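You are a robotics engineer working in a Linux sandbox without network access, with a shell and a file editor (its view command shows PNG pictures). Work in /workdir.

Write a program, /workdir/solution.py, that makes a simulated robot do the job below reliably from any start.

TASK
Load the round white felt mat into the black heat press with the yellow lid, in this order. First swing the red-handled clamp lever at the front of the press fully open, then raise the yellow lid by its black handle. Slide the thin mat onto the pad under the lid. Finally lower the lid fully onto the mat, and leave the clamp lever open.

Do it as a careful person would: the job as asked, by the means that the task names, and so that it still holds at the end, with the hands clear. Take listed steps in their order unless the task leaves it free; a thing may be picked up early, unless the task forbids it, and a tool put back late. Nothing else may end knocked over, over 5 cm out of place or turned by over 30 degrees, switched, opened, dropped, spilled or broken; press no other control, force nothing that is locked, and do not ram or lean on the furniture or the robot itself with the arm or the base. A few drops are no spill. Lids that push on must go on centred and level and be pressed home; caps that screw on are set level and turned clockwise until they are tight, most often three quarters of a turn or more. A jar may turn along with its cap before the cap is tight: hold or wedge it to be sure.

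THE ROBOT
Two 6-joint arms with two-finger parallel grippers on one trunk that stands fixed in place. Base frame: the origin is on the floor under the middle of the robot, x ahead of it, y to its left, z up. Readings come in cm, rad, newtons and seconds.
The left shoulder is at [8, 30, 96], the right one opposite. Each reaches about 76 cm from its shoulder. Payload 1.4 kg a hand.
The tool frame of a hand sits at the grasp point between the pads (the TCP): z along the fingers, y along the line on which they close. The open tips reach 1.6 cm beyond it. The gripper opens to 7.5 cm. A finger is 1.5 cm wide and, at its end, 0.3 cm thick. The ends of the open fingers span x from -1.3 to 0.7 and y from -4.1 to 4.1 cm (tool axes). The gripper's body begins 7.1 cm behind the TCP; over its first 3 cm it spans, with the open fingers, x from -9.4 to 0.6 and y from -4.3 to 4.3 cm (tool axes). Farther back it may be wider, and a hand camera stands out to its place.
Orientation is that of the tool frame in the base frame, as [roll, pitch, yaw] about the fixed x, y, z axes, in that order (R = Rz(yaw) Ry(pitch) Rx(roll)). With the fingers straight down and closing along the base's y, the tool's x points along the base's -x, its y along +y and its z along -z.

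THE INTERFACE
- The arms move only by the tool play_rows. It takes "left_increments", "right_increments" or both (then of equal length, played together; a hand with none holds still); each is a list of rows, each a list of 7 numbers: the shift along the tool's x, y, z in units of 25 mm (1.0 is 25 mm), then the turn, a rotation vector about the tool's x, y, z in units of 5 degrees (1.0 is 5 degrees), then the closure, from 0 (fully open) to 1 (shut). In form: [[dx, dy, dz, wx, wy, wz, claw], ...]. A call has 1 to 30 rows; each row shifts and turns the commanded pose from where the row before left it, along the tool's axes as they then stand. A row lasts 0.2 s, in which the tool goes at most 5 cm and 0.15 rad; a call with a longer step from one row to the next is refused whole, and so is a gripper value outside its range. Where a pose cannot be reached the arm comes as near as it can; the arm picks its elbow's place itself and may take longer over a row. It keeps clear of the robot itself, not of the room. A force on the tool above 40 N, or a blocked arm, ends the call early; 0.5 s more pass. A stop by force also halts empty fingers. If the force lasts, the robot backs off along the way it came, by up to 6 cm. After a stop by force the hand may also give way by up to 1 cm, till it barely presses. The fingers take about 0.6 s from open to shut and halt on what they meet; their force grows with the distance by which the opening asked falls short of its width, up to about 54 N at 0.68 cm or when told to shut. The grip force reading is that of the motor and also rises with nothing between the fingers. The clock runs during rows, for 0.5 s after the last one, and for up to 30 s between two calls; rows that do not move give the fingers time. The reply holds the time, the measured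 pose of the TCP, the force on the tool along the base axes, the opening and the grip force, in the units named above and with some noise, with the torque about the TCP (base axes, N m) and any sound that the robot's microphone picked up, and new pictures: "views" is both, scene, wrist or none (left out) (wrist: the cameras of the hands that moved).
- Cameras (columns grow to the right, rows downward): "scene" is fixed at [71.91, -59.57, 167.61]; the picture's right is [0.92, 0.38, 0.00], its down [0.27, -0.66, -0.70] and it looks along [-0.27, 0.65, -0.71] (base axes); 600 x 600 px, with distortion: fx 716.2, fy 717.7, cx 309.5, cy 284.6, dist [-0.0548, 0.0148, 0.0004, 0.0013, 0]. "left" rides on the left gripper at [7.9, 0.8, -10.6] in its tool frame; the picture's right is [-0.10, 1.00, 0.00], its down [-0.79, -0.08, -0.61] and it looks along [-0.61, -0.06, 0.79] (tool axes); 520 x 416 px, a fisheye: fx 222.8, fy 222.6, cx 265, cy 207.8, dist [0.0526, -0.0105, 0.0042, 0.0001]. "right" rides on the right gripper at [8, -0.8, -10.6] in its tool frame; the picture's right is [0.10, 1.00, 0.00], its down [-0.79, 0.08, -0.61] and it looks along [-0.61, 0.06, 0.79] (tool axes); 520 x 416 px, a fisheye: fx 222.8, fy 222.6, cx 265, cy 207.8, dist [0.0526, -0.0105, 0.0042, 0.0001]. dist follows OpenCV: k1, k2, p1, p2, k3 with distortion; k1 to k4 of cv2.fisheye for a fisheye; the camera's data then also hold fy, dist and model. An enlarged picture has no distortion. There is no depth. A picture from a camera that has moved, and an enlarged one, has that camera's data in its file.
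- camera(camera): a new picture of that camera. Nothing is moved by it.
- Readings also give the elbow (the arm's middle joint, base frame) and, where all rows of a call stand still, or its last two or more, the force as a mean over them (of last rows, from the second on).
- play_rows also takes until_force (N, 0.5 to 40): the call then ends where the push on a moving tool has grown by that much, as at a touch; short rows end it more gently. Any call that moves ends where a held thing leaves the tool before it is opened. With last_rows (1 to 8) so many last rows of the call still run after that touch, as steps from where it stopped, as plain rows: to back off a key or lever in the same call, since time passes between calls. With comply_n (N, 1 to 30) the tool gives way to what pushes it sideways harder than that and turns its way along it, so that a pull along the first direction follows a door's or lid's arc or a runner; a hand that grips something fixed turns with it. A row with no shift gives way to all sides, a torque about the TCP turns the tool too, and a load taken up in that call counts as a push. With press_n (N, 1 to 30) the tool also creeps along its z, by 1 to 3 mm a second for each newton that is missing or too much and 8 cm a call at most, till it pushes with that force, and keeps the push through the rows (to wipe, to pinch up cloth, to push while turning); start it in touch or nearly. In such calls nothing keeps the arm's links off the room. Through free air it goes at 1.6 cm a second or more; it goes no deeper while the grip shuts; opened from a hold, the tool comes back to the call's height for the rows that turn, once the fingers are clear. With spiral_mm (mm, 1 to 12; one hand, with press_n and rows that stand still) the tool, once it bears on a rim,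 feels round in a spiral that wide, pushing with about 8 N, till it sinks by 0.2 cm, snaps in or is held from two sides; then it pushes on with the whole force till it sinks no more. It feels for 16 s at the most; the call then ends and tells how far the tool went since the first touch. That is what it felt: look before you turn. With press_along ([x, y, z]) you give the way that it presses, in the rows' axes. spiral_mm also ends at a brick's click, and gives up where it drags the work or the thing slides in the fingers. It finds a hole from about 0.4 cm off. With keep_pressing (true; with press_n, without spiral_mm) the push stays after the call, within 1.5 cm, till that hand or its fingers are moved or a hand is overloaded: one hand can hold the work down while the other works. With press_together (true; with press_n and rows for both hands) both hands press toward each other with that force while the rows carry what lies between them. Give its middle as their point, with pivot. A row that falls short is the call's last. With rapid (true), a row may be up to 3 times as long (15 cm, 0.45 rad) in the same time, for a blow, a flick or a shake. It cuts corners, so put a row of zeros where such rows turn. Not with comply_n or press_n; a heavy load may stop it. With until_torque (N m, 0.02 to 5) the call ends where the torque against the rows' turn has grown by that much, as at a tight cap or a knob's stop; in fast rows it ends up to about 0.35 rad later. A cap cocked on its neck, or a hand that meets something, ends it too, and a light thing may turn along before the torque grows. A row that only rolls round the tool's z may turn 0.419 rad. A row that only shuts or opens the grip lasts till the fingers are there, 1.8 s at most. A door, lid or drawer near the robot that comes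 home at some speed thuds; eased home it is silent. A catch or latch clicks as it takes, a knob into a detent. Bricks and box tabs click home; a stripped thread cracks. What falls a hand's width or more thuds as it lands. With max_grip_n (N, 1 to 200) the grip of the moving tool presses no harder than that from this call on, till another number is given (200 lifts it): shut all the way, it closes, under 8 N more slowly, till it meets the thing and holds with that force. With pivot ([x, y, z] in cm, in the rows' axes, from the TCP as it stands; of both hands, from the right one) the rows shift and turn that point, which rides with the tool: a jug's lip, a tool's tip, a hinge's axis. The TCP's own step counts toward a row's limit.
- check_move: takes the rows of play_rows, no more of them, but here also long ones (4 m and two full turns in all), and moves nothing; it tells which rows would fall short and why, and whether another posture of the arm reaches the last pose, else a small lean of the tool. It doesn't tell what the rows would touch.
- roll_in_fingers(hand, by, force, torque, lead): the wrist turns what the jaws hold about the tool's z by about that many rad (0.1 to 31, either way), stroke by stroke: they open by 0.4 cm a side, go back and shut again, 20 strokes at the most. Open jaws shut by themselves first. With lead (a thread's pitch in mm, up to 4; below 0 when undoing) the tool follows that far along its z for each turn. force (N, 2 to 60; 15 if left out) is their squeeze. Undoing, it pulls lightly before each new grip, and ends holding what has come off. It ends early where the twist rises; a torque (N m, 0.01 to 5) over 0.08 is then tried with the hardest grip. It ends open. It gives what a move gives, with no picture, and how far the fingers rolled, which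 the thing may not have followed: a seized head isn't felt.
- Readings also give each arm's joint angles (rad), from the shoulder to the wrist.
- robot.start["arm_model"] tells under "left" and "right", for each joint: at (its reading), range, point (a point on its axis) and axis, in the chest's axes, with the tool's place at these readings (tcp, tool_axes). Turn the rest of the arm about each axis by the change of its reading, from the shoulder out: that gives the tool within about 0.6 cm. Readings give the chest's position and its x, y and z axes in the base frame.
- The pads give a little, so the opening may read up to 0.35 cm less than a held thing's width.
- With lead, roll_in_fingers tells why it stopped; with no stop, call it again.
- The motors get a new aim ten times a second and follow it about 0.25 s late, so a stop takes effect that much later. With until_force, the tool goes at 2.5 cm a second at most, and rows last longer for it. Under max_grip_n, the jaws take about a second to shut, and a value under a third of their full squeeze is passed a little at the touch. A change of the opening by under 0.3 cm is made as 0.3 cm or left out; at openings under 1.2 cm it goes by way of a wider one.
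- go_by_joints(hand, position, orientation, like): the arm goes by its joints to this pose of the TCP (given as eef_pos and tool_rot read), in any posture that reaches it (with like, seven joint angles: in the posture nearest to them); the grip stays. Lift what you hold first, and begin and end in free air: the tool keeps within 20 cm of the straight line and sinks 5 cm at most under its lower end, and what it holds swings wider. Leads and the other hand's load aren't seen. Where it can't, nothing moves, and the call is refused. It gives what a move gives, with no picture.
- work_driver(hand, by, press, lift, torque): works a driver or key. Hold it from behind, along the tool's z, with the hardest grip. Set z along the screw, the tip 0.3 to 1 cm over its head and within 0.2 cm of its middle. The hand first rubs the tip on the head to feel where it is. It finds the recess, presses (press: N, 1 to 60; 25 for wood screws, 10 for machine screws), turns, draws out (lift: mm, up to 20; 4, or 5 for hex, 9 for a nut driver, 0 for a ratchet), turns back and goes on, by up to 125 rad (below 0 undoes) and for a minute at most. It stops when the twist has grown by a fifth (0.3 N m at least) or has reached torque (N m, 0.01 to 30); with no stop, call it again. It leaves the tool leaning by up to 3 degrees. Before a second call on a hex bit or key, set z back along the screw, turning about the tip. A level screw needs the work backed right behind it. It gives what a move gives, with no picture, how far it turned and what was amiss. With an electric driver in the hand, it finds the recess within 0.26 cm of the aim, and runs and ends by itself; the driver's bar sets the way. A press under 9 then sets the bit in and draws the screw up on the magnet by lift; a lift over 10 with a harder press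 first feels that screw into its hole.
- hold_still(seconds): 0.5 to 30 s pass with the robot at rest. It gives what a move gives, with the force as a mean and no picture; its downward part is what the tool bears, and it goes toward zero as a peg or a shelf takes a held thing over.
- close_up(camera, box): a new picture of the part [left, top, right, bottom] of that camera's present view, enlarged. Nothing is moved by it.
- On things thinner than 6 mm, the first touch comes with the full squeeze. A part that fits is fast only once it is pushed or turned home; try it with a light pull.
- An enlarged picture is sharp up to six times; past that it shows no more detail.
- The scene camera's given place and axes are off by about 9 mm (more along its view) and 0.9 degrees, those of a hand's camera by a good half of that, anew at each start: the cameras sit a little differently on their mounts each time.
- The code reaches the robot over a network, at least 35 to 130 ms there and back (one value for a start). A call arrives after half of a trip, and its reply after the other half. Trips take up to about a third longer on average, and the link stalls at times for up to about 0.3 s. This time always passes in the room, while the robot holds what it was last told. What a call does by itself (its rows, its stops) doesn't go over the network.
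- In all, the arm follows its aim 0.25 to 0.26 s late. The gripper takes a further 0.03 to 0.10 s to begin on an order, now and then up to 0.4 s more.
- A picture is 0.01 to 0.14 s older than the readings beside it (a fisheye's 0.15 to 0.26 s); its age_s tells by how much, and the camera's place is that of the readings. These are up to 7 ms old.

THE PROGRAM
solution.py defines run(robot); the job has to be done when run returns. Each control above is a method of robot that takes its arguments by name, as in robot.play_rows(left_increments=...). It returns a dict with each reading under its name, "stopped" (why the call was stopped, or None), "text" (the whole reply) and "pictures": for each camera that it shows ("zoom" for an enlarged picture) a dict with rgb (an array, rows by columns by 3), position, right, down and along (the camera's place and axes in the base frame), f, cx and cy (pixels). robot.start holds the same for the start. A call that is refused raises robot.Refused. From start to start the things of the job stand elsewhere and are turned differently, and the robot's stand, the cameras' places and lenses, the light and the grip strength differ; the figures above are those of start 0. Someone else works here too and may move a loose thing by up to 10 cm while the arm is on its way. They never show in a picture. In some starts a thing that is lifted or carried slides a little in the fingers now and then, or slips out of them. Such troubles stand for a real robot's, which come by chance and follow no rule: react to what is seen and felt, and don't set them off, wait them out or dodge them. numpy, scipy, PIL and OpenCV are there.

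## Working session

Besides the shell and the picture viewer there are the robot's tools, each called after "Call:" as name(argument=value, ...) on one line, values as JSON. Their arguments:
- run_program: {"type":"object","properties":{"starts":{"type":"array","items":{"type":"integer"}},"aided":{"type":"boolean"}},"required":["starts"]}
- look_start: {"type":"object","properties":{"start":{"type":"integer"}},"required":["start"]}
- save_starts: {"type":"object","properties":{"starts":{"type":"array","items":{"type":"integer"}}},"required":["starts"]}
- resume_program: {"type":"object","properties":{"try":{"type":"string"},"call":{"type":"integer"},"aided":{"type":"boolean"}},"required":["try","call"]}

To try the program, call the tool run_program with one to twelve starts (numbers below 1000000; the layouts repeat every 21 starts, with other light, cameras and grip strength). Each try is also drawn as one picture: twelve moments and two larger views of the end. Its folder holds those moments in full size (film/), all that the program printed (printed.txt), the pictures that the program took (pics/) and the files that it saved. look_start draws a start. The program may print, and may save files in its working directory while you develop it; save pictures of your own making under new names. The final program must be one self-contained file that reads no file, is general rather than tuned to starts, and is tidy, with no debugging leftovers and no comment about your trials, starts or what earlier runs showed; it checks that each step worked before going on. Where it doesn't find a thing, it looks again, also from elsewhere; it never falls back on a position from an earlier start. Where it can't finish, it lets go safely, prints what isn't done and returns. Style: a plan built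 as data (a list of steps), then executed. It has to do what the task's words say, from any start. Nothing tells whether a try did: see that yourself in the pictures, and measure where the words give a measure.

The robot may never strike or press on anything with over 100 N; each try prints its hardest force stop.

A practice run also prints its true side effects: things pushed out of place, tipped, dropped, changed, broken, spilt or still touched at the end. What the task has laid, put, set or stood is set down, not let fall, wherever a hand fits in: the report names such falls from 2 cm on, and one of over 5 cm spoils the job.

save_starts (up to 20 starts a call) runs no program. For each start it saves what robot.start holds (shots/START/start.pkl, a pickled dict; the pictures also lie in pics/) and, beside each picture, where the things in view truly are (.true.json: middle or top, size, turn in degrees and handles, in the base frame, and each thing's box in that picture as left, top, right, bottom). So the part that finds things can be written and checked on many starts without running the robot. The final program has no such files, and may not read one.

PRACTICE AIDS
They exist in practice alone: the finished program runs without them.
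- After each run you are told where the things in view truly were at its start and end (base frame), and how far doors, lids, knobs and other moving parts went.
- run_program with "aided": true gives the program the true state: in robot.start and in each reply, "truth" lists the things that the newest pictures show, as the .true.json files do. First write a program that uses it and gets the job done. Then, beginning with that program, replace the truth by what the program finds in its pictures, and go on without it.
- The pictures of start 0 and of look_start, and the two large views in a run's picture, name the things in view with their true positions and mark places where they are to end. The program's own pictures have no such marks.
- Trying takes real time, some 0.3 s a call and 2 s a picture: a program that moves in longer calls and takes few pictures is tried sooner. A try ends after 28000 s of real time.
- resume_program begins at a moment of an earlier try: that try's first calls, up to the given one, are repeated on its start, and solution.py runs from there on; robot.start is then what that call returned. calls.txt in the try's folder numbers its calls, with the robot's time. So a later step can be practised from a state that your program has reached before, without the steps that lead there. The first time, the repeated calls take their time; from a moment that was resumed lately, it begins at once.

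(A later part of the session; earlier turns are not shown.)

```bash
cd /workdir; cat src/p3.py src/p4.py
```

```text
# ---------------------------------------------------------------- the arms

FULL_GAP = 7.5
STIFFNESS = np.array([80.0, 80.0, 80.0, 17.0, 17.0, 14.0])          # of the joints, in N m / rad
JOINT_MARGIN = 0.06                                                 # rad kept from the ends of their ranges
CHASSIS = (Box("chassis", [-8, -42.5, 80], [16, 42.5, 86]), Box("chassis", [-7, -7, 0], [7, 7, 81], 7),
           Box("chassis", [1.5, -34.5, 82], [10.5, -25.5, 101], 4.5), Box("chassis", [1.5, 25.5, 82], [10.5, 34.5, 101], 4.5))

# Balls (x, y, z, radius) in the tool frame that fill a finger, y from its inner face, and the rest of the hand.
FINGER = np.array([[x, radius, z, radius] for z, radius, xs in (
    (1.3, 0.2, (0.45, -0.6)), (0.0, 0.25, (0.45, -1.4)), (-1.5, 0.3, (0.45, -2.3)), (-3.2, 0.6, (0.3, -3.2)),
    (-5.2, 1.0, (0.0, -2.4, -4.7)), (-6.6, 1.0, (0.0, -4.3, -8.4))) for x in xs])
HAND = np.array([[x, y, -8.6, 1.6] for x in (-7.9, -4.4, -0.9) for y in (-2.8, 0, 2.8)]
                + [[-4.35, 0, z, 3.1] for z in (-11.5, -14.5, -17.0)]
                + [[1, 0, -13.3, 0.9], [3, 0, -12.7, 0.9], [5.3, 0, -12.0, 0.9], [8.4, 0, -11.0, 2.0]])
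FINGERS = 2 * len(FINGER)


class Chain:
    """The kinematics of one arm in the base frame, for many postures at once."""

    def __init__(self, start, side):
        model, chest, axes = start["arm_model"][side], start["chest position"], np.array(start["chest axes"])
        self.used = np.flatnonzero(length(np.array(model["axis"])) > 0.5)
        self.at, self.ranges = np.array(model["at"])[self.used], np.array(model["range"])[self.used]
        self.points = np.array(model["point"])[self.used] @ axes + chest
        self.axes = unit(np.array(model["axis"])[self.used] @ axes)
        self.tool = np.array(model["tcp"]) @ axes + chest, orthonormal((np.array(model["tool_axes"]) @ axes).T)
        centre = self.points[5] + self.axes[5] * ((self.points[4] - self.points[5]) @ self.axes[5])
        self.wrist = (centre - self.tool[0]) @ self.tool[1]
        self.links = length(np.diff(np.vstack([self.points[1:4], centre]), axis=0))
        self.signs = np.sign([self.axes[0, 2], 1, 1, 1, -self.axes[4] @ self.tool[1][:, 0]])
        self.zero = self.at[:5] - self.signs * self.angles(self.tool[0][None], self.tool[1][None])[0]

    def forward(self, joints):
        """Tool positions and rotations, and the points and axes of the joints."""
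        turn, shift, points, axes = np.tile(np.eye(3), (len(joints), 1, 1)), np.zeros((len(joints), 3)), [], []
        for point, axis, angle in zip(self.points, self.axes, (joints - self.at).T):
            points.append(turn @ point + shift)
            axes.append(turn @ axis)
            turn = turn @ rotation(np.outer(angle, axis))
            shift = points[-1] - turn @ point
        return turn @ self.tool[0] + shift, turn @ self.tool[1], np.stack(points, 1), np.stack(axes, 1)

    def angles(self, positions, turns):
        """The swing, the three angles in the arm's plane and the wrist's bend out of it."""
        upper, fore, last = self.links
        wrist, fingers = positions + turns @ self.wrist - self.points[0], turns[:, :, 2]
        ahead = unit(wrist * [1, 1, 0])
        dip = np.arctan2((fingers * ahead).sum(1), fingers[:, 2]) % (2 * np.pi)
        shoulder = self.points[1] - self.points[0]
        out = length(wrist[:, :2]) - length(shoulder[:2]) - last * np.sin(dip)
        up = wrist[:, 2] - shoulder[2] - last * np.cos(dip)
        elbow = np.arccos(np.clip((out ** 2 + up ** 2 - upper ** 2 - fore ** 2) / (2 * upper * fore), -1, 1))
        lean = np.arctan2(out, up) - np.arctan2(fore * np.sin(elbow), upper + fore * np.cos(elbow))
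        return np.column_stack([np.arctan2(ahead[:, 1], ahead[:, 0]), lean, elbow, dip - lean - elbow,
                                np.arcsin(np.clip((fingers * np.cross(Z, ahead)).sum(1), -1, 1))])

    def inverse(self, positions, turns):
        """Joint angles for the poses, and how far (rad) each is from the limits; below 0 it is out of reach."""
        joints = np.column_stack([self.zero + self.signs * self.angles(positions, turns), np.zeros(len(positions))])
        _, reached, _, axes = self.forward(joints)
        joints[:, 5] = (rotation_vector(turns @ reached.transpose(0, 2, 1)) * axes[:, 5]).sum(1)
        missed = length(self.forward(joints)[0] - positions) > 0.4
        return joints, np.where(missed, -1, self.slack(joints))

    def slack(self, joints):
        """How far the joints are from their ends, from a stretched elbow and from a folded wrist."""
        low = np.maximum(self.ranges[:, 0], [-9, -9, self.zero[2] + 0.2, -9, self.zero[4] - 1.33, -9])
        high = np.minimum(self.ranges[:, 1], [9, 9, 9, 9, self.zero[4] + 1.33, 9])
        return np.minimum(joints - low, high - joints).min(-1)

    def loaded(self, joints, forces, torques):
        """The joint aims at which the soft arm stands in these postures while it exerts forces and torques."""
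        positions, _, points, axes = self.forward(joints)
        moments = np.cross((positions[:, None] - points) / 100, forces[..., None, :]) + torques[..., None, :]
        return joints + (axes * moments).sum(-1) / STIFFNESS

    def balls(self, joints, gap, twist):
        """Centres and radii of balls that fill the fingers, the hand and the arm."""
        positions, turns, points, _ = self.forward(joints)
        finger = FINGER + [0, gap / 2, 0, 0]
        hand = np.vstack([finger, finger * [1, -1, 1, 1], HAND])
        wrist = positions + turns @ self.wrist
        links = [wrist + 4.7 * unit(points[:, 4] - wrist), (points[:, 3] + points[:, 4]) / 2]
        links += [points[:, 3] + (points[:, 2] - points[:, 3]) * part for part in np.linspace(0, 1, 6)]
        links += [(points[:, 1] + 2 * points[:, 2]) / 3]
        centres = np.concatenate([positions[:, None] + hand[:, :3] @ (turns @ twist).transpose(0, 2, 1),
                                  np.stack(links, 1)], 1)
        return centres, np.append(hand[:, 3], np.full(len(links), 3.7))


def stacked(poses):
    return np.array([pose[0] for pose in poses]), np.array([pose[1] for pose in poses])


class Arm:
    """One arm with its camera.  Poses are true ones in the press frame; `aim` and `read` are the robot's own.

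    The readings are off by a shift and by a twist of the tool.  Each look at the press measures both:
    `origin` is where the readings put the press.
    """

    def __init__(self, robot, side):
        self.robot, self.side, self.chain = robot, side, Chain(robot.start, side)
        self.take(robot.start)
        self.aim, self.asked_gap = self.read, FULL_GAP
        self.origin, self.axes, self.twist = np.zeros(3), np.eye(3), np.eye(3)
        self.mount, self.mount_fit = None, -1.0
        self.calibrate(View(robot.start["pictures"][side]))

    def take(self, reply):
        side = self.side
        self.read = np.array(reply[side + "_eef_pos"]), Rotation.from_euler("xyz", reply[side + "_tool_rot"]).as_matrix()
        self.joints = np.array(reply[side + "_joint angles"])[self.chain.used]
        self.gap = reply[side + "_finger_gap"]

    @property
    def pose(self):
        return (self.read[0] - self.origin) @ self.axes, self.axes.T @ self.read[1] @ self.twist

    def to_base(self, pose):
        return self.origin + pose[0] @ self.axes.T, self.axes @ pose[1] @ self.twist.T

    def solve(self, poses):
        return self.chain.inverse(*self.to_base(stacked(poses)))

    def balls(self, joints, gap):
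        """The arm's balls in the press frame and in the base frame, and their radii."""
        centres, radii = self.chain.balls(joints, gap, self.twist)
        return (centres - self.origin) @ self.axes, centres, radii

    # -- the camera

    def calibrate(self, view):
        mount, fit = fit_mount(view.within(*self.read), self.gap)
        if fit > self.mount_fit:
            self.mount, self.mount_fit = (mount.eye, mount.axes), fit

    def view(self):
        """A new picture of the hand's camera, placed in the press frame by the readings."""
        reply = self.robot.camera(camera=self.side)
        view = View(reply["pictures"][self.side])
        if self.gap > FULL_GAP - 0.1:
            self.calibrate(view)
        return self.mounted(view)

    def mounted(self, view):
        view, (position, turn) = view.placed(*self.mount), self.pose
        finger = np.vstack([corners for corners, _ in FINGER_OUTLINES]) + self.gap / 2 * Y
        for outline in (finger, finger * [1, -1, 1], HAND_OUTLINE):
            view.hide(outline)
        return view.placed(position + turn @ view.eye, turn @ view.axes)

    def relocate(self, view):
        """Learn the errors of the readings from a view that has been fitted to the press."""
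        turn = view.axes @ self.mount[1].T
        self.origin = self.read[0] - self.axes @ (view.eye - turn @ self.mount[0])
        self.twist = self.read[1].T @ self.axes @ turn

    # -- moving

    def play(self, aims, gap=None, step=3.0, **options):
        """Send the aim through poses in the base frame; False if the robot stopped on the way."""
        self.asked_gap = self.asked_gap if gap is None else gap
        closure = float(np.clip(1 - self.asked_gap / FULL_GAP, 0, 1))
        rows, (position, turn) = [], self.aim
        for goal in aims:
            way, spin = goal[0] - position, rotation_vector(turn.T @ goal[1])
            count = max(1, int(np.ceil(max(length(way) / step, length(spin) / min(0.12, step / 20)))))
            for _ in range(count):
                rows.append([*map(float, np.append(way @ turn / 2.5, np.degrees(spin) / 5) / count), closure])
                position, turn = position + way / count, turn @ rotation(spin / count)
        self.aim = position, turn
        for first in range(0, len(rows), 30):
            reply = self.robot.play_rows(**{self.side + "_increments": rows[first:first + 30]}, **options)
            self.take(reply)
            if reply["stopped"]:
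                self.aim = self.read
                return False
        return True

    def play_joints(self, joints, **options):
        return self.play(list(zip(*self.chain.forward(joints)[:2])), **options)

    def fingers(self, gap, force=200):
        self.play([self.aim], gap, max_grip_n=force)

    def relax(self):
        """Bring the aim back to where the hand is, so that it stops pushing."""
        self.play([self.read])

    def move(self, *poses, step=1.5, gap=None):
        """Go through nearby poses in straight lines, keeping the present allowance for the arm's sag."""
        sag = np.clip(self.aim[0] - self.read[0], -0.7, 0.7)
        if not self.play([shifted(self.to_base(pose), sag) for pose in poses], gap, step):
            raise Trouble(f"the {self.side} arm met something")

    def settle(self, pose, within=0.15):
        goal = self.to_base(pose)
        for _ in range(4):
            way, spin = goal[0] - self.read[0], rotation_vector(goal[1] @ self.read[1].T)
            if length(way) < within and length(spin) < within / 7:
                break
            if length(way) > 3 or length(goal[0] - self.aim[0]) > 3:
                raise Trouble(f"the {self.side} hand did not get to its place")
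            self.play([(self.aim[0] + way, rotation(spin) @ self.aim[1])])

    def go(self, *poses, **options):
        self.move(*poses, **options)
        self.settle(poses[-1])

    def pushing(self, poses, forces, torques=np.zeros(3)):
        """Joint aims for passing through the poses while the hand exerts these forces (N) and torques (N m)."""
        aims = self.chain.loaded(self.solve(poses)[0], np.asarray(forces) @ self.axes.T, torques @ self.axes.T)
        return np.clip(aims, *(self.chain.ranges + [0.01, -0.01]).T)


# ---------------------------------------------------------------- looking and getting about

REST = np.array([0.0, -0.65, 2.2, 1.0, np.pi / 2, 0.0])             # joint angles of a folded arm
JOINT_REACH = np.array([45.0, 40.0, 30.0, 20.0, 15.0, 8.0])         # about how far each joint swings the hand, cm / rad
TRAVEL_ROOM = 3.5
LOOKOUTS = [(np.array(place, float), heading(azimuth, pitch, 0)) for place, azimuth, pitch in (
    ((-28, 4, 30), -10, 45), ((-24, 20, 26), -25, 50), ((-26, -12, 30), 10, 45), ((-18, 32, 24), -40, 55))]
TABLE = Box("table", [-100, -100, -10], [100, 100, 0])
# The table beside and behind the press is left to the other things that stand there.
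KEEP_OUT = [Box("others", [8, 16.5, -10], [80, 44, 40], 8), Box("others", [8, -44, -10], [80, -16.5, 40], 8),
            Box("others", [-12, 40, -10], [80, 80, 3.5]), Box("others", [-12, -80, -10], [80, -40, 3.5])]


def between(start, goal, step=2.0):
    return np.linspace(start, goal, int(length((goal - start) * JOINT_REACH) / step) + 2)[1:]


class Cell:
    """The robot at the press: what is known of both, and safe ways from one pose to another."""

    def __init__(self, robot):
        self.robot, self.arms = robot, [Arm(robot, side) for side in ("right", "left")]
        self.frame = None
        self.lid = self.lever = 0.0
        self.edge = (0.0, 0.0, 0.0)
        self.chance = np.random.default_rng(0)

    def scene(self):
        return View(self.robot.camera(camera="scene")["pictures"]["scene"])

    def sight(self, view, swing, measure):
        """Fit a view to the press; None if it does not fit.  With `measure` the lid and the lever are fitted too."""
        play = 4 if measure else 0.3
        seen, loose = (fit_press(view, self.lid, self.lever, swing, play, doubt) for doubt in (0.4, 2.0))
        seen = loose if loose.fit > seen.fit + 0.04 else seen
        if measure and seen.lid_fit < 0.5:
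            others = [fit_press(view, lid, self.lever, swing, play) for lid in np.linspace(0, LID_TRAVEL, 9)]
            seen = max([seen] + [other for other in others if other.lid_fit > 0.55], key=lambda other: other.fit)
        return seen if seen.fit > 0.47 and length(seen.view.eye - view.eye) < 6 else None

    def survey(self, measure=False):
        seen = self.sight(self.scene().within(*self.frame), 1.5, measure)
        if seen:
            self.edge = max(self.edge, find_table_edge(seen.view))
        return seen

    def look(self, arm, measure=False):
        seen = self.sight(arm.view(), 9, measure)
        if seen and not measure:
            arm.relocate(seen.view)
        return seen

    def sightings(self, measure=False):
        """Fitted views of the press, first from where the cameras are and then from other places."""
        looks = [lambda: self.look(self.arm, measure), lambda: self.survey(measure)]
        for pose in [None] + LOOKOUTS:
            if pose is not None:
                if self.rate(self.arm, [pose], self.arm.gap) < 1:
                    continue
                self.travel(self.arm, pose)
            yield from filter(None, (look() for look in (looks[::-1] if measure else looks)))

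    def room(self, arm, joints, gap, touch=(), table=TABLE, parts=None):
        """The clearance of each posture.  The fingers may touch the parts named in `touch`."""
        centres, in_base, radii = arm.balls(joints, gap)
        rooms = [(box.distance(in_base) - radii).min(1) for box in CHASSIS]
        for box in (parts or press_parts(self.lid, self.lever)) + KEEP_OUT + [table]:
            first = FINGERS if box.name in touch else 0
            rooms.append((box.distance(centres[:, first:]) - radii[first:]).min(1))
        for other in self.arms:
            if other is not arm:
                _, theirs, sizes = other.balls(REST[None], FULL_GAP)
                rooms.append((length(in_base[:, :, None] - theirs[0, FINGERS - 1:]) - radii[:, None]
                              - sizes[FINGERS - 1:]).min((1, 2)))
        return np.min(rooms, 0)

    def rate(self, arm, poses, gap, **options):
        """How well the arm can pass through the poses, by clearance and joint limits; below 0 it cannot."""
        joints, slack = arm.solve(poses)
        if slack.min() < JOINT_MARGIN:
            return -10.0
        return min(self.room(arm, joints, gap, **options).min() - 0.3, 10 * slack.min(), 3)

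    def choose(self, ways, gap, **options):
        """The arm and the list of poses, out of the given ones, that leave the most room; earlier ones are preferred."""
        rated = [(self.rate(arm, poses, gap, **options), arm, poses) for arm in self.arms for poses in ways]
        rated = [(min(rate, 2) - 0.5 * (arm is not self.arm), arm, poses) for rate, arm, poses in rated if rate > 0]
        if not rated:
            raise Trouble("no hand can get there")
        return max(rated, key=lambda entry: entry[0])[1:]

    def route(self, arm, goal, gap):
        """Postures that lead to the goal's clear of everything, by way of at most two corners."""
        ends = np.array([arm.joints, goal])
        end_room = self.room(arm, ends, gap)

        def free(*corners):
            path = np.vstack([between(a, b) for a, b in zip(corners, corners[1:])])
            needed = (end_room - 0.4 + 0.1 * length((path[:, None] - ends) * JOINT_REACH)).min(1)
            return (self.room(arm, path, gap) > np.minimum(needed, TRAVEL_ROOM)).all()

        def ways():
            yield []
            for spread in (0.15, 0.3, 0.5):
                corners = ends[0] + (goal - ends[0]) * self.chance.random((200, 1)) + self.chance.normal(0, spread, (200, 6))
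                corners = corners[(arm.chain.slack(corners) > 0.15) & (self.room(arm, corners, gap) > TRAVEL_ROOM)]
                corners = corners[length((corners[:, None] - ends) * JOINT_REACH).sum(1).argsort()[:30]]
                first, last = ([i for i, corner in enumerate(corners) if free(end, corner)] for end in ends)
                yield from ([corners[i]] for i in first if i in last)
                yield from ([corners[i], corners[j]] for i in first[:6] for j in last[:6])

        for corners in ways():
            corners = [ends[0], *corners, goal]
            if free(*corners):
                return np.vstack([between(a, b, 3.0) for a, b in zip(corners, corners[1:])])
        raise Trouble(f"the {arm.side} arm finds no free way")

    def swing(self, arm, joints, gap=None):
        gap = arm.asked_gap if gap is None else gap
        if not arm.play_joints(self.route(arm, joints, max(gap, arm.gap)), gap=gap, step=4.0):
            raise Trouble(f"the {arm.side} arm was stopped on its way")

    def park(self, arm):
        if np.abs(arm.joints - REST).max() > 0.1:
            self.swing(arm, REST, FULL_GAP)

    def travel(self, arm, pose, gap=None):
        """Take the hand to a pose in free air, with the other arm out of the way."""
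        if arm is not self.arm:
            self.park(self.arm)
            self.arm = arm
        joints, slack = arm.solve([pose])
        if slack[0] < 0:
            raise Trouble(f"the {arm.side} arm cannot reach its place")
        self.swing(arm, joints[0], gap)

    def approach(self, arm, pose, gap):
        """Travel to a pose and put the hand there exactly, by a look at the press; returns what it saw."""
        self.travel(arm, pose, gap)
        for _ in range(2):
            seen = self.look(arm)
            close = length(arm.pose[0] - pose[0]) < 1.5
            arm.go(pose)
            if seen and close:
                break
        return seen.view if seen else arm.view()
```

```bash
cd /workdir; cat src/p5.py src/p6.py
```

```text
# ---------------------------------------------------------------- the steps

LID_GOAL, LID_ENOUGH = 58.0, 53.0
LIFT_MOMENT, LOWER_MOMENT = 5.8, -1.2           # N m that move the lid on its stiff hinge
LIFT_COUPLE = 1.5                               # N m of that which the wrist gives as a twist
HANDLE_GAP = 5.2
# Grips from the side on an upright of the handle, with the lid shut.
HANDLE_GRIPS = [placing(-depth * Z, heading(-side * azimuth, pitch, 0), np.array([HANDLE_X, side * HANDLE_HALF, height]))
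                for side in (1, -1) for azimuth in (60, 68, 52, 45, 75)
                for pitch, height, depth in ((0, 13.4, 1.0), (-10, 13.9, 0.5), (-15, 14.2, 0.4))]

FINGERTIP = np.array([0.65, 0.0, 1.6])          # between the corners of the fingers that touch a surface first
DRAW_GAP, DRAW_PRESS = 3.0, 6.0                 # for drawing the mat over the table, in cm and N
DRAW_HEADINGS = [(azimuth, pitch) for pitch in (68, 55, 45) for azimuth in (0, -20, 20, -40, 40)]
DRAW_SPOTS = np.array([[0, 0, 0], [-2, 0, 0], [-4, 0, 0], [-4, 3, 0], [-4, -3, 0]])
INSET = 3.9                                     # of the mat's middle from the table's edge, for taking it
PINCH_GAP, RELEASE_GAP = 5.1, 2.2
PINCH_DEPTH = 3.6                               # of the upper fingertip within the mat's rim
LIFT_PATH = np.array([[0.7, 0, 3], [2.1, 0, 6], [4.2, 0, 9], [7.0, 0, 12]])
HELD_AT = np.array([-2.0, 0.0, 8.0])            # the mat's middle in the tool frame
CARRY_ROOM = 1.6                                # between the carried mat's lowest point and the pad
LAY_OFFSET = 7.3                                # at most, from the pad's middle to where the mat is let go
NUDGE_PRESS = 2.5                               # N of the fingertips on the pad
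NUDGE_HEADINGS = [(azimuth, pitch) for pitch in (36, 44) for azimuth in range(-70, 71, 10)]
NUDGE_RUN_UP = 1.0
CENTRED = 0.18                                  # the miss that is accepted, and what each push adds to it
ON_TABLE, AT_EDGE, IN_HAND, ON_PAD, IN_PLACE = range(5)


def hinge_push(poses, moment, couple):
    """The forces and the torque with which a hand in these poses puts a moment on the lid."""
    arms = (stacked(poses)[0] - HINGE) * [1, 0, 1] / 100
    return np.cross(Y, arms) / length(arms)[:, None] ** 2 * (moment - couple), couple * Y


def beyond_pad(places):
    return np.abs(places[..., :2]).max(-1) - PAD_HALF


def nudges(mat, widest):
    """Pushes on the rim of a mat on the pad: its shift, and whether the fingertips stand on the pad or beside it."""
    for way in about(Z, np.arange(-widest, widest + 1, 4)) @ X:
        shifts = np.outer(np.arange(-mat @ way, 0.2, -0.1), way)
        on_pad = beyond_pad(mat - (MAT_RADIUS + NUDGE_RUN_UP) * way) < -0.4
        if not on_pad:
            shifts = shifts[beyond_pad(mat + shifts - MAT_RADIUS * way) > 0.1]
        if len(shifts):
            yield shifts[0], on_pad


def least_miss(mat):
    """How near to the pad's middle the mat comes with one more push at most, which counts a little too."""
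    return min([length(mat)] + [length(mat + shift) + 0.2 for shift, on_pad in nudges(mat, 64) if on_pad])


class Job(Cell):
    """The actions of the job and their checks."""

    def __init__(self, robot):
        super().__init__(robot)
        self.mat = None                         # where its middle was last seen
        self.held = None                        # its middle in the tool frame while it is in the fingers
        self.lifted = []                        # the poses by which it left the table
        self.stage = None                       # how far it has come, if that is known
        self.tolerance = CENTRED

    def let_go(self, arm, gap, away):
        arm.relax()
        arm.fingers(gap)
        arm.move(shifted(arm.pose, away))

    # -- the press

    def search_views(self):
        yield View(self.robot.start["pictures"]["scene"])
        for bend in (0.0, 0.6, -0.6):
            for arm in self.arms:
                arm.play_joints(between(arm.joints, REST + bend * np.eye(6)[4]))
            yield self.scene()
            yield from (arm.view() for arm in self.arms)

    def locate_press(self):
        self.frame = next(filter(None, map(find_press, self.search_views())), None)
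        if self.frame is None:
            raise Trouble("the press is not to be seen")
        for arm in self.arms:
            arm.origin, arm.axes = self.frame
        for arm in self.arms:
            self.park(arm)
            self.look(arm)
        self.survey()

    def press_is_located(self):
        return self.frame is not None and any(self.sightings())

    def open_lever(self):
        ways = [[(lever_point(angle, 12.5), heading(0, pitch - 0.2 * angle, 0))
                 for angle in np.linspace(self.lever, LEVER_TRAVEL + 7, 15)] for pitch in (50, 40, 60)]
        arm, poses = self.choose([[shifted(way[0], [-4, 0, 5])] + way for way in ways], 2.0, touch=["lever"])
        self.approach(arm, poses[0], FULL_GAP)
        arm.go(poses[1])
        arm.fingers(0, 15)
        if not 1.4 < arm.gap < 2.7:
            raise Trouble("the lever is not in the fingers")
        arm.move(*poses[2:])
        self.lever = LEVER_TRAVEL
        self.let_go(arm, HANDLE_GAP, [-4, 0, 6])

    def lever_is_open(self):
        for seen in self.sightings(measure=True):
            if seen.lever_fit > 0.4:
                self.lever = float(np.clip(seen.lever, 0, LEVER_TRAVEL))
                return self.lever > LEVER_TRAVEL - 4
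        return False

    def stroke_end(self, arm, grip, angles, parts):
        """How many of the lid's angles the arm can pass with this grip and then let go, and how well."""
        poses = [swung(grip, HINGE, angle) for angle in angles]
        joints, slack = arm.solve(poses)
        clear, clear_slack = arm.solve([backed(pose, 5) for pose in poses])
        aims = arm.pushing(poses, *self.lid_push(poses, angles[-1]))
        count, worst, best = 0, 1.0, 0.0
        for i, there in enumerate(parts):
            worst = min(worst, 10 * (slack[i] - JOINT_MARGIN), 10 * arm.chain.slack(aims[i]) - 0.15)
            if worst > 0:
                worst = min(worst, self.room(arm, joints[[i]], HANDLE_GAP, ["handle"], parts=there)[0] - 0.4)
            if worst <= 0:
                break
            if clear_slack[i] > JOINT_MARGIN and self.room(arm, clear[[i]], HANDLE_GAP, parts=there)[0] > 0.5:
                count, best = i + 1, worst
            elif i == 0:
                break
        return count, best

    def lid_push(self, poses, goal):
        return hinge_push(poses, *((LIFT_MOMENT, LIFT_COUPLE) if goal > self.lid else (LOWER_MOMENT, 0.0)))

    def plan_stroke(self, goal):
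        """An arm, a grip and the angles through which they take the lid toward the goal."""
        angles = np.linspace(self.lid, goal, int(abs(goal - self.lid) / 2.5) + 2)
        parts = [press_parts(angle, self.lever) for angle in angles]
        for least in (5, 2):
            for arm in self.arms:
                ends = [(*self.stroke_end(arm, grip, angles, parts), grip) for grip in HANDLE_GRIPS]
                count, _, grip = max(ends, key=lambda end: end[0] + 4 * min(end[1], 0.6))
                if count >= min(least, len(angles)):
                    return arm, grip, angles[:count]
        raise Trouble("no hand can take the lid's handle")

    def stroke(self, goal):
        arm, grip, angles = self.plan_stroke(goal)
        self.approach(arm, backed(swung(grip, HINGE, self.lid), 5), HANDLE_GAP)
        arm.go(swung(grip, HINGE, self.lid))
        arm.fingers(0)
        if not 1.3 < arm.gap < 2.8:
            raise Trouble("the lid's handle is not in the fingers")
        poses = [swung(grip, HINGE, angle) for angle in [self.lid] * 3 + list(angles)]
        forces, torque = self.lid_push(poses, goal)
        shares = np.minimum(np.arange(1, len(poses) + 1) / 4, 1)[:, None]
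        aims = arm.pushing(poses, shares * forces, shares * torque)
        if arm.play_joints(aims, step=1.2) and angles[-1] == 0:
            arm.play_joints(arm.pushing(poses[-1:], 2.2 * forces[-1:]), step=0.7)
        before, after = swung(grip, HINGE, 0)[0] - HINGE, arm.pose[0] - HINGE
        self.lid = float(np.clip(np.degrees(np.arctan2(after[2], -after[0]) - np.arctan2(before[2], -before[0])), 0, LID_TRAVEL))
        self.let_go(arm, HANDLE_GAP, -5 * arm.pose[1][:, 2])

    def lid_angle(self):
        for seen in self.sightings(measure=True):
            if seen.lid_fit > 0.5:
                self.lid = float(np.clip(seen.lid, 0, LID_TRAVEL))
                return self.lid
        raise Trouble("the lid is not to be seen")

    def raise_lid(self):
        self.stroke(LID_GOAL)

    def lid_is_up(self):
        return self.lid_angle() > LID_ENOUGH

    def lower_lid(self):
        self.stroke(0.0)

    def lid_is_down(self):
        return self.lid_angle() < 1.5

    # -- the mat

    def mat_in(self, view):
        place = find_mat(view, PAD_TOP, np.arange(-9, 10), np.arange(-10, 11)) if self.lid > 30 else None
        return find_mat(view, 0, np.arange(-26, 16), np.arange(-40, 41)) if place is None else place

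    def locate_mat(self):
        places = (self.mat_in(seen.view) for seen in self.sightings())
        self.mat = next((place for place in places if place is not None), None)
        if self.mat is None:
            raise Trouble("the mat is not to be seen")
        return self.mat

    def mat_nearby(self, view):
        """How far the mat lies, in this view, from where it was last seen."""
        near = np.arange(-12, 13)
        place = find_mat(view, self.mat[2] - MAT_THICKNESS, self.mat[0] + near, self.mat[1] + near)
        if place is None or length(place - self.mat) > 2.5:
            raise Trouble("the mat is no longer where it was")
        return place - self.mat

    def wipe(self, arm, first, last, press):
        """Press the fingertips down, take them from one pose to the other and lift them."""
        def fingertip():
            return (arm.pose[0] + arm.pose[1] @ FINGERTIP) * [1, 1, 0]

        def push(poses, force):
            if not arm.play_joints(arm.pushing(poses, force), step=0.7):
                raise Trouble("the fingertips do not slide")

        down, way = -press * Z, unit(last[0] - first[0])
        end, lead = last[0] + last[1] @ FINGERTIP, np.zeros(3)
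        push([first], down)
        push(glide(first, last, 6), down + 0.4 * press * way)
        for _ in range(5):
            miss = end * [1, 1, 0] - fingertip()
            if not 0.15 < miss @ way < 4:
                break
            lead = lead + 0.8 * miss
            push([shifted(last, lead)], down + 0.4 * press * way)
        here = placing(FINGERTIP, last[1], fingertip() + end[2] * Z - 0.2 * way)
        push([here, here, shifted(here, 1.5 * Z)], np.outer([1, 0, 0], down))

    def draw_mat(self, goal):
        """Set the fingertips on the mat and draw it over the table till its middle is at the goal."""
        ways = []
        for spot, (azimuth, pitch) in itertools.product(DRAW_SPOTS, DRAW_HEADINGS):
            places = np.array([self.mat, goal]) + spot
            if all(x > self.edge_at(y) + 1.5 for x, y, _ in places):
                first, last = (placing(FINGERTIP, heading(azimuth, pitch, 0), place) for place in places)
                ways.append([backed(first, 7), first, last, backed(shifted(last, 1.5 * Z), 5)])
        arm, (over, first, last, clear) = self.choose(ways, DRAW_GAP, touch=["table"])
        first = shifted(first, self.mat_nearby(self.approach(arm, over, DRAW_GAP)))
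        arm.go(shifted(first, 1.0 * Z))
        self.mat_nearby(arm.view())
        self.wipe(arm, first, last, DRAW_PRESS)
        arm.move(clear)

    def edge_at(self, y):
        fit, x, slope = self.edge
        if fit < 0.45:
            raise Trouble("the table's edge is not to be seen")
        return x + slope * y

    def ways_to_pad(self, start, held, side):
        """Ways on which the held mat goes in over the pad from the side, the fingers staying just outside it."""
        for azimuth, pitch, turn in itertools.product((65, 58, 50), (12, 15, 18), (35, 20)):
            outer, inner = (heading(-side * angle, pitch, -90 * side) for angle in (azimuth - turn, azimuth))
            height = PAD_TOP + CARRY_ROOM + MAT_RADIUS * np.sin(np.radians(pitch))
            offset = min(PAD_HALF + 0.6 - side * (inner @ (FINGERTIP - held))[1], LAY_OFFSET)
            outside = placing(held, outer, np.array([-9, side * 23, height]))
            inside = placing(held, inner, np.array([-2, side * offset, height]))
            down = shifted(inside, (BASE_TOP + 1.8 - inside[0][2]) * Z)
            yield offset, glide(start, outside, 5, held) + glide(outside, inside, 5, held) + [down, backed(down, 5)]

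    def best_way_to_pad(self, arm, start, held, side):
        rated = [(self.rate(arm, way, RELEASE_GAP, touch=["base", "pad"]), offset, way)
                 for offset, way in self.ways_to_pad(start, held, side)]
        rate, _, way = max(rated, key=lambda entry: min(entry[0], 1.0) - 0.2 * entry[1])
        return rate, way

    def best_pinch(self, mat):
        """The rating, the arm and the poses for taking a mat that hangs over the table's edge at this place."""
        side, options = np.sign(mat[1]), []
        table = Box("table", [self.edge_at(mat[1]), -100, -3], [100, 100, 0])
        for arm, pitch, turn in itertools.product(self.arms, (40, 46), (0, 10, 20)):
            hand = heading(side * (turn - 50), pitch, -110 * side)
            upper_tip = np.array([0, 1.25 * np.sign(hand[2, 1]), 1.6])
            pinch = placing(upper_tip, hand, mat - about(Z, side * (turn - 20)) @ X * (MAT_RADIUS - PINCH_DEPTH))
            before = shifted(backed(pinch, 3), 2 * Z)
            poses = [shifted(before, 6 * Z), before, pinch] + [shifted(pinch, step) for step in LIFT_PATH]
            rate = self.rate(arm, poses, PINCH_GAP, touch=["table"], table=table)
            if rate > 0:
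                rate = min(rate, self.best_way_to_pad(arm, poses[-1], HELD_AT, side)[0], 1.0)
            options.append((rate, arm, poses))
        return max(options, key=lambda option: option[0])

    def draw_mat_to_edge(self):
        places = [np.array([self.edge_at(y) + INSET, y, MAT_THICKNESS]) for y in np.sign(self.mat[1]) * np.array([24, 23, 26, 29])]
        self.draw_mat(max(places, key=lambda place: self.best_pinch(place)[0]))

    def take_mat(self):
        rate, arm, poses = self.best_pinch(self.mat)
        self.mat_nearby(self.approach(arm, poses[0], PINCH_GAP))
        arm.go(poses[1])
        shift = self.mat_nearby(arm.view())
        self.lifted = [shifted(pose, shift) for pose in poses[2:]]
        arm.go(self.lifted[0], step=1.0)
        arm.fingers(0, 12)
        self.held = HELD_AT
        arm.move(*self.lifted[1:], step=1.0)
        arm.fingers(0)

    def lay_mat_on_pad(self):
        arm, side = self.arm, np.sign(self.mat[1])

        def best_way():
            rate, way = self.best_way_to_pad(arm, arm.pose, self.held, side)
            if rate <= 0:
                raise Trouble("the hand cannot bring the mat to the pad")
            return way

        way = best_way()
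        arm.go(*way[:5])
        self.look(arm)
        seen = self.survey()
        if seen:
            position, turn = arm.pose
            near = np.arange(-4, 5)
            place = find_mat(seen.view.within(position, turn[:, [2, 0, 1]]), -MAT_THICKNESS, self.held[2] + near, self.held[0] + near)
            self.held = self.held if place is None else place[[1, 2, 0]]
        way = best_way()
        arm.go(*way[4:8])
        self.look(arm)
        inside, down, clear = way[-3:]
        arm.go(inside)
        arm.go(shifted(inside, (MAT_THICKNESS - CARRY_ROOM) * Z), step=0.7)
        arm.fingers(RELEASE_GAP)
        self.held = None
        arm.move(down, step=0.7)
        arm.move(clear, shifted(clear, 6 * Z), step=1.0)

    def plan_nudge(self):
        """The arm and the poses for the best push on the mat's rim, and whether the fingertips stand on the pad."""
        mat = self.mat * [1, 1, 0]
        corner = 2 * np.array([-1, np.sign(mat[1]), 0])      # from here the pad's corner leaves room for the fingertips

        def cost(nudge):
            shift, on_pad = nudge
            return max(least_miss(mat + shift), 0.4), not on_pad, length(mat + shift - (0 if on_pad else corner))

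        for shift, on_pad in sorted(nudges(mat, 124), key=cost):
            way, height, ways = unit(shift), PAD_TOP if on_pad else PAD_TOP - 0.55, []
            for azimuth, pitch in NUDGE_HEADINGS:
                hand = heading(azimuth, pitch, 0)
                overhang = np.tan(np.radians(pitch)) * (unit(hand[:, 2] * [1, 1, 0]) @ way)
                if 0 < overhang < 0.75:
                    touch = mat - MAT_RADIUS * way + height * Z
                    ahead = 0.2 + overhang * (PAD_TOP + MAT_THICKNESS - height)
                    first = placing(FINGERTIP, hand, touch - (NUDGE_RUN_UP + (not on_pad)) * way)
                    last = placing(FINGERTIP, hand, touch + shift - ahead * way)
                    ways.append([shifted(backed(first, 5), 3 * Z), first, last, shifted(backed(last, 5), 3 * Z - way)])
            with contextlib.suppress(Trouble):
                return (*self.choose(ways, 0, touch=["pad", "base"]), on_pad)
        raise Trouble("no hand can get at the mat's rim")

    def centre_mat(self):
        self.tolerance += CENTRED
        arm, (over, first, last, clear), on_pad = self.plan_nudge()
        self.mat_nearby(self.approach(arm, over, 0))
        if on_pad:
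            arm.go(shifted(first, 0.8 * Z))
            self.wipe(arm, first, last, NUDGE_PRESS)
        else:
            arm.go(first)
            arm.go(*glide(first, last, 3), step=0.7)
            arm.move(shifted(last, unit(first[0] - last[0])), step=0.7)
        arm.move(clear)

    def inspect_mat(self):
        if self.held is not None and 0.1 < self.arm.gap < 0.8:
            return IN_HAND
        self.held = None
        x, y, z = self.locate_mat()
        if z > 1:
            return IN_PLACE if np.hypot(x, y) < self.tolerance else ON_PAD
        overhangs = abs(x - self.edge_at(y) - INSET) < 1.0 and abs(y) > BASE_HALF + MAT_RADIUS + 0.5
        return AT_EDGE if overhangs and self.best_pinch(self.mat)[0] > 0 else ON_TABLE

    def mat_has_come(self, stage):
        if self.stage is None:
            self.stage = self.inspect_mat()
        return self.stage >= stage

    # -- the end, and what to do after trouble

    def fold_arms(self):
        for arm in self.arms:
            self.park(arm)

    def arms_are_folded(self):
        return all(np.abs(arm.joints - REST).max() < 0.1 for arm in self.arms)

    def recover(self):
        """Stop pushing, let go of the press and get the hand away from what it is close to."""
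        arm = self.arm
        arm.relax()
        if self.frame is None or self.held is not None:
            return
        if arm.asked_gap == 0:
            arm.fingers(HANDLE_GAP)
        ways = [shifted(backed(arm.pose, back), up * Z) for back, up in ((0, 0), (4, 0), (4, 3), (0, 4))]
        arm.move(max(ways, key=lambda pose: self.rate(arm, [pose], arm.gap)))

    def put_mat_back(self):
        if self.held is not None:
            self.arm.move(*glide(self.arm.pose, shifted(self.lifted[-1], 3 * Z), 6, self.held), *self.lifted[::-1], step=1.0)
            self.held = None
            self.let_go(self.arm, PINCH_GAP, 2 * Z - 5 * self.arm.pose[1][:, 2])


# ---------------------------------------------------------------- the plan

# A step acts until its check passes, `tries` times at most.  After each act the checks go on from
# the step that lies `back` places earlier, so that a mat that has moved or slipped is fetched anew.
Step = namedtuple("Step", "name act check tries back")

PLAN = [
    Step("find the press", Job.locate_press, Job.press_is_located, 2, 0),
    Step("open the clamp lever", Job.open_lever, Job.lever_is_open, 4, 0),
    Step("raise the lid", Job.raise_lid, Job.lid_is_up, 8, 0),
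    Step("draw the mat to the table's edge", Job.draw_mat_to_edge, lambda job: job.mat_has_come(AT_EDGE), 12, 0),
    Step("take the mat", Job.take_mat, lambda job: job.mat_has_come(IN_HAND), 8, 1),
    Step("lay the mat on the pad", Job.lay_mat_on_pad, lambda job: job.mat_has_come(ON_PAD), 6, 2),
    Step("slide the mat to the middle of the pad", Job.centre_mat, lambda job: job.mat_has_come(IN_PLACE), 9, 3),
    Step("lower the lid", Job.lower_lid, Job.lid_is_down, 6, 0),
    Step("take the hands away", Job.fold_arms, Job.arms_are_folded, 3, 0),
]


def attempt(job, action):
    """The action's result; after trouble the hand is made safe and the result is False."""
    troubles = (Trouble, job.robot.Refused)
    try:
        return action(job)
    except troubles as trouble:
        print(f"trouble: {trouble}")
        with contextlib.suppress(*troubles):
            job.recover()
        return False


def execute(job, plan):
    """Work through the plan; returns the steps that are left undone."""
    tries, index = Counter(), 0
    while index < len(plan):
        step = plan[index]
        if attempt(job, step.check):
            index += 1
        elif tries[step.name] == step.tries:
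            break
        else:
            print(step.name)
            tries[step.name] += 1
            attempt(job, step.act)
            job.stage = None
            index -= step.back
    return plan[index:]


def run(robot):
    job = Job(robot)
    undone = execute(job, PLAN)
    if undone:
        attempt(job, Job.put_mat_back)
        attempt(job, Job.fold_arms)
        print("not done:", "; ".join(step.name for step in undone))
    else:
        print("done: the mat lies on the pad, the lid is down and the clamp lever is open")
```

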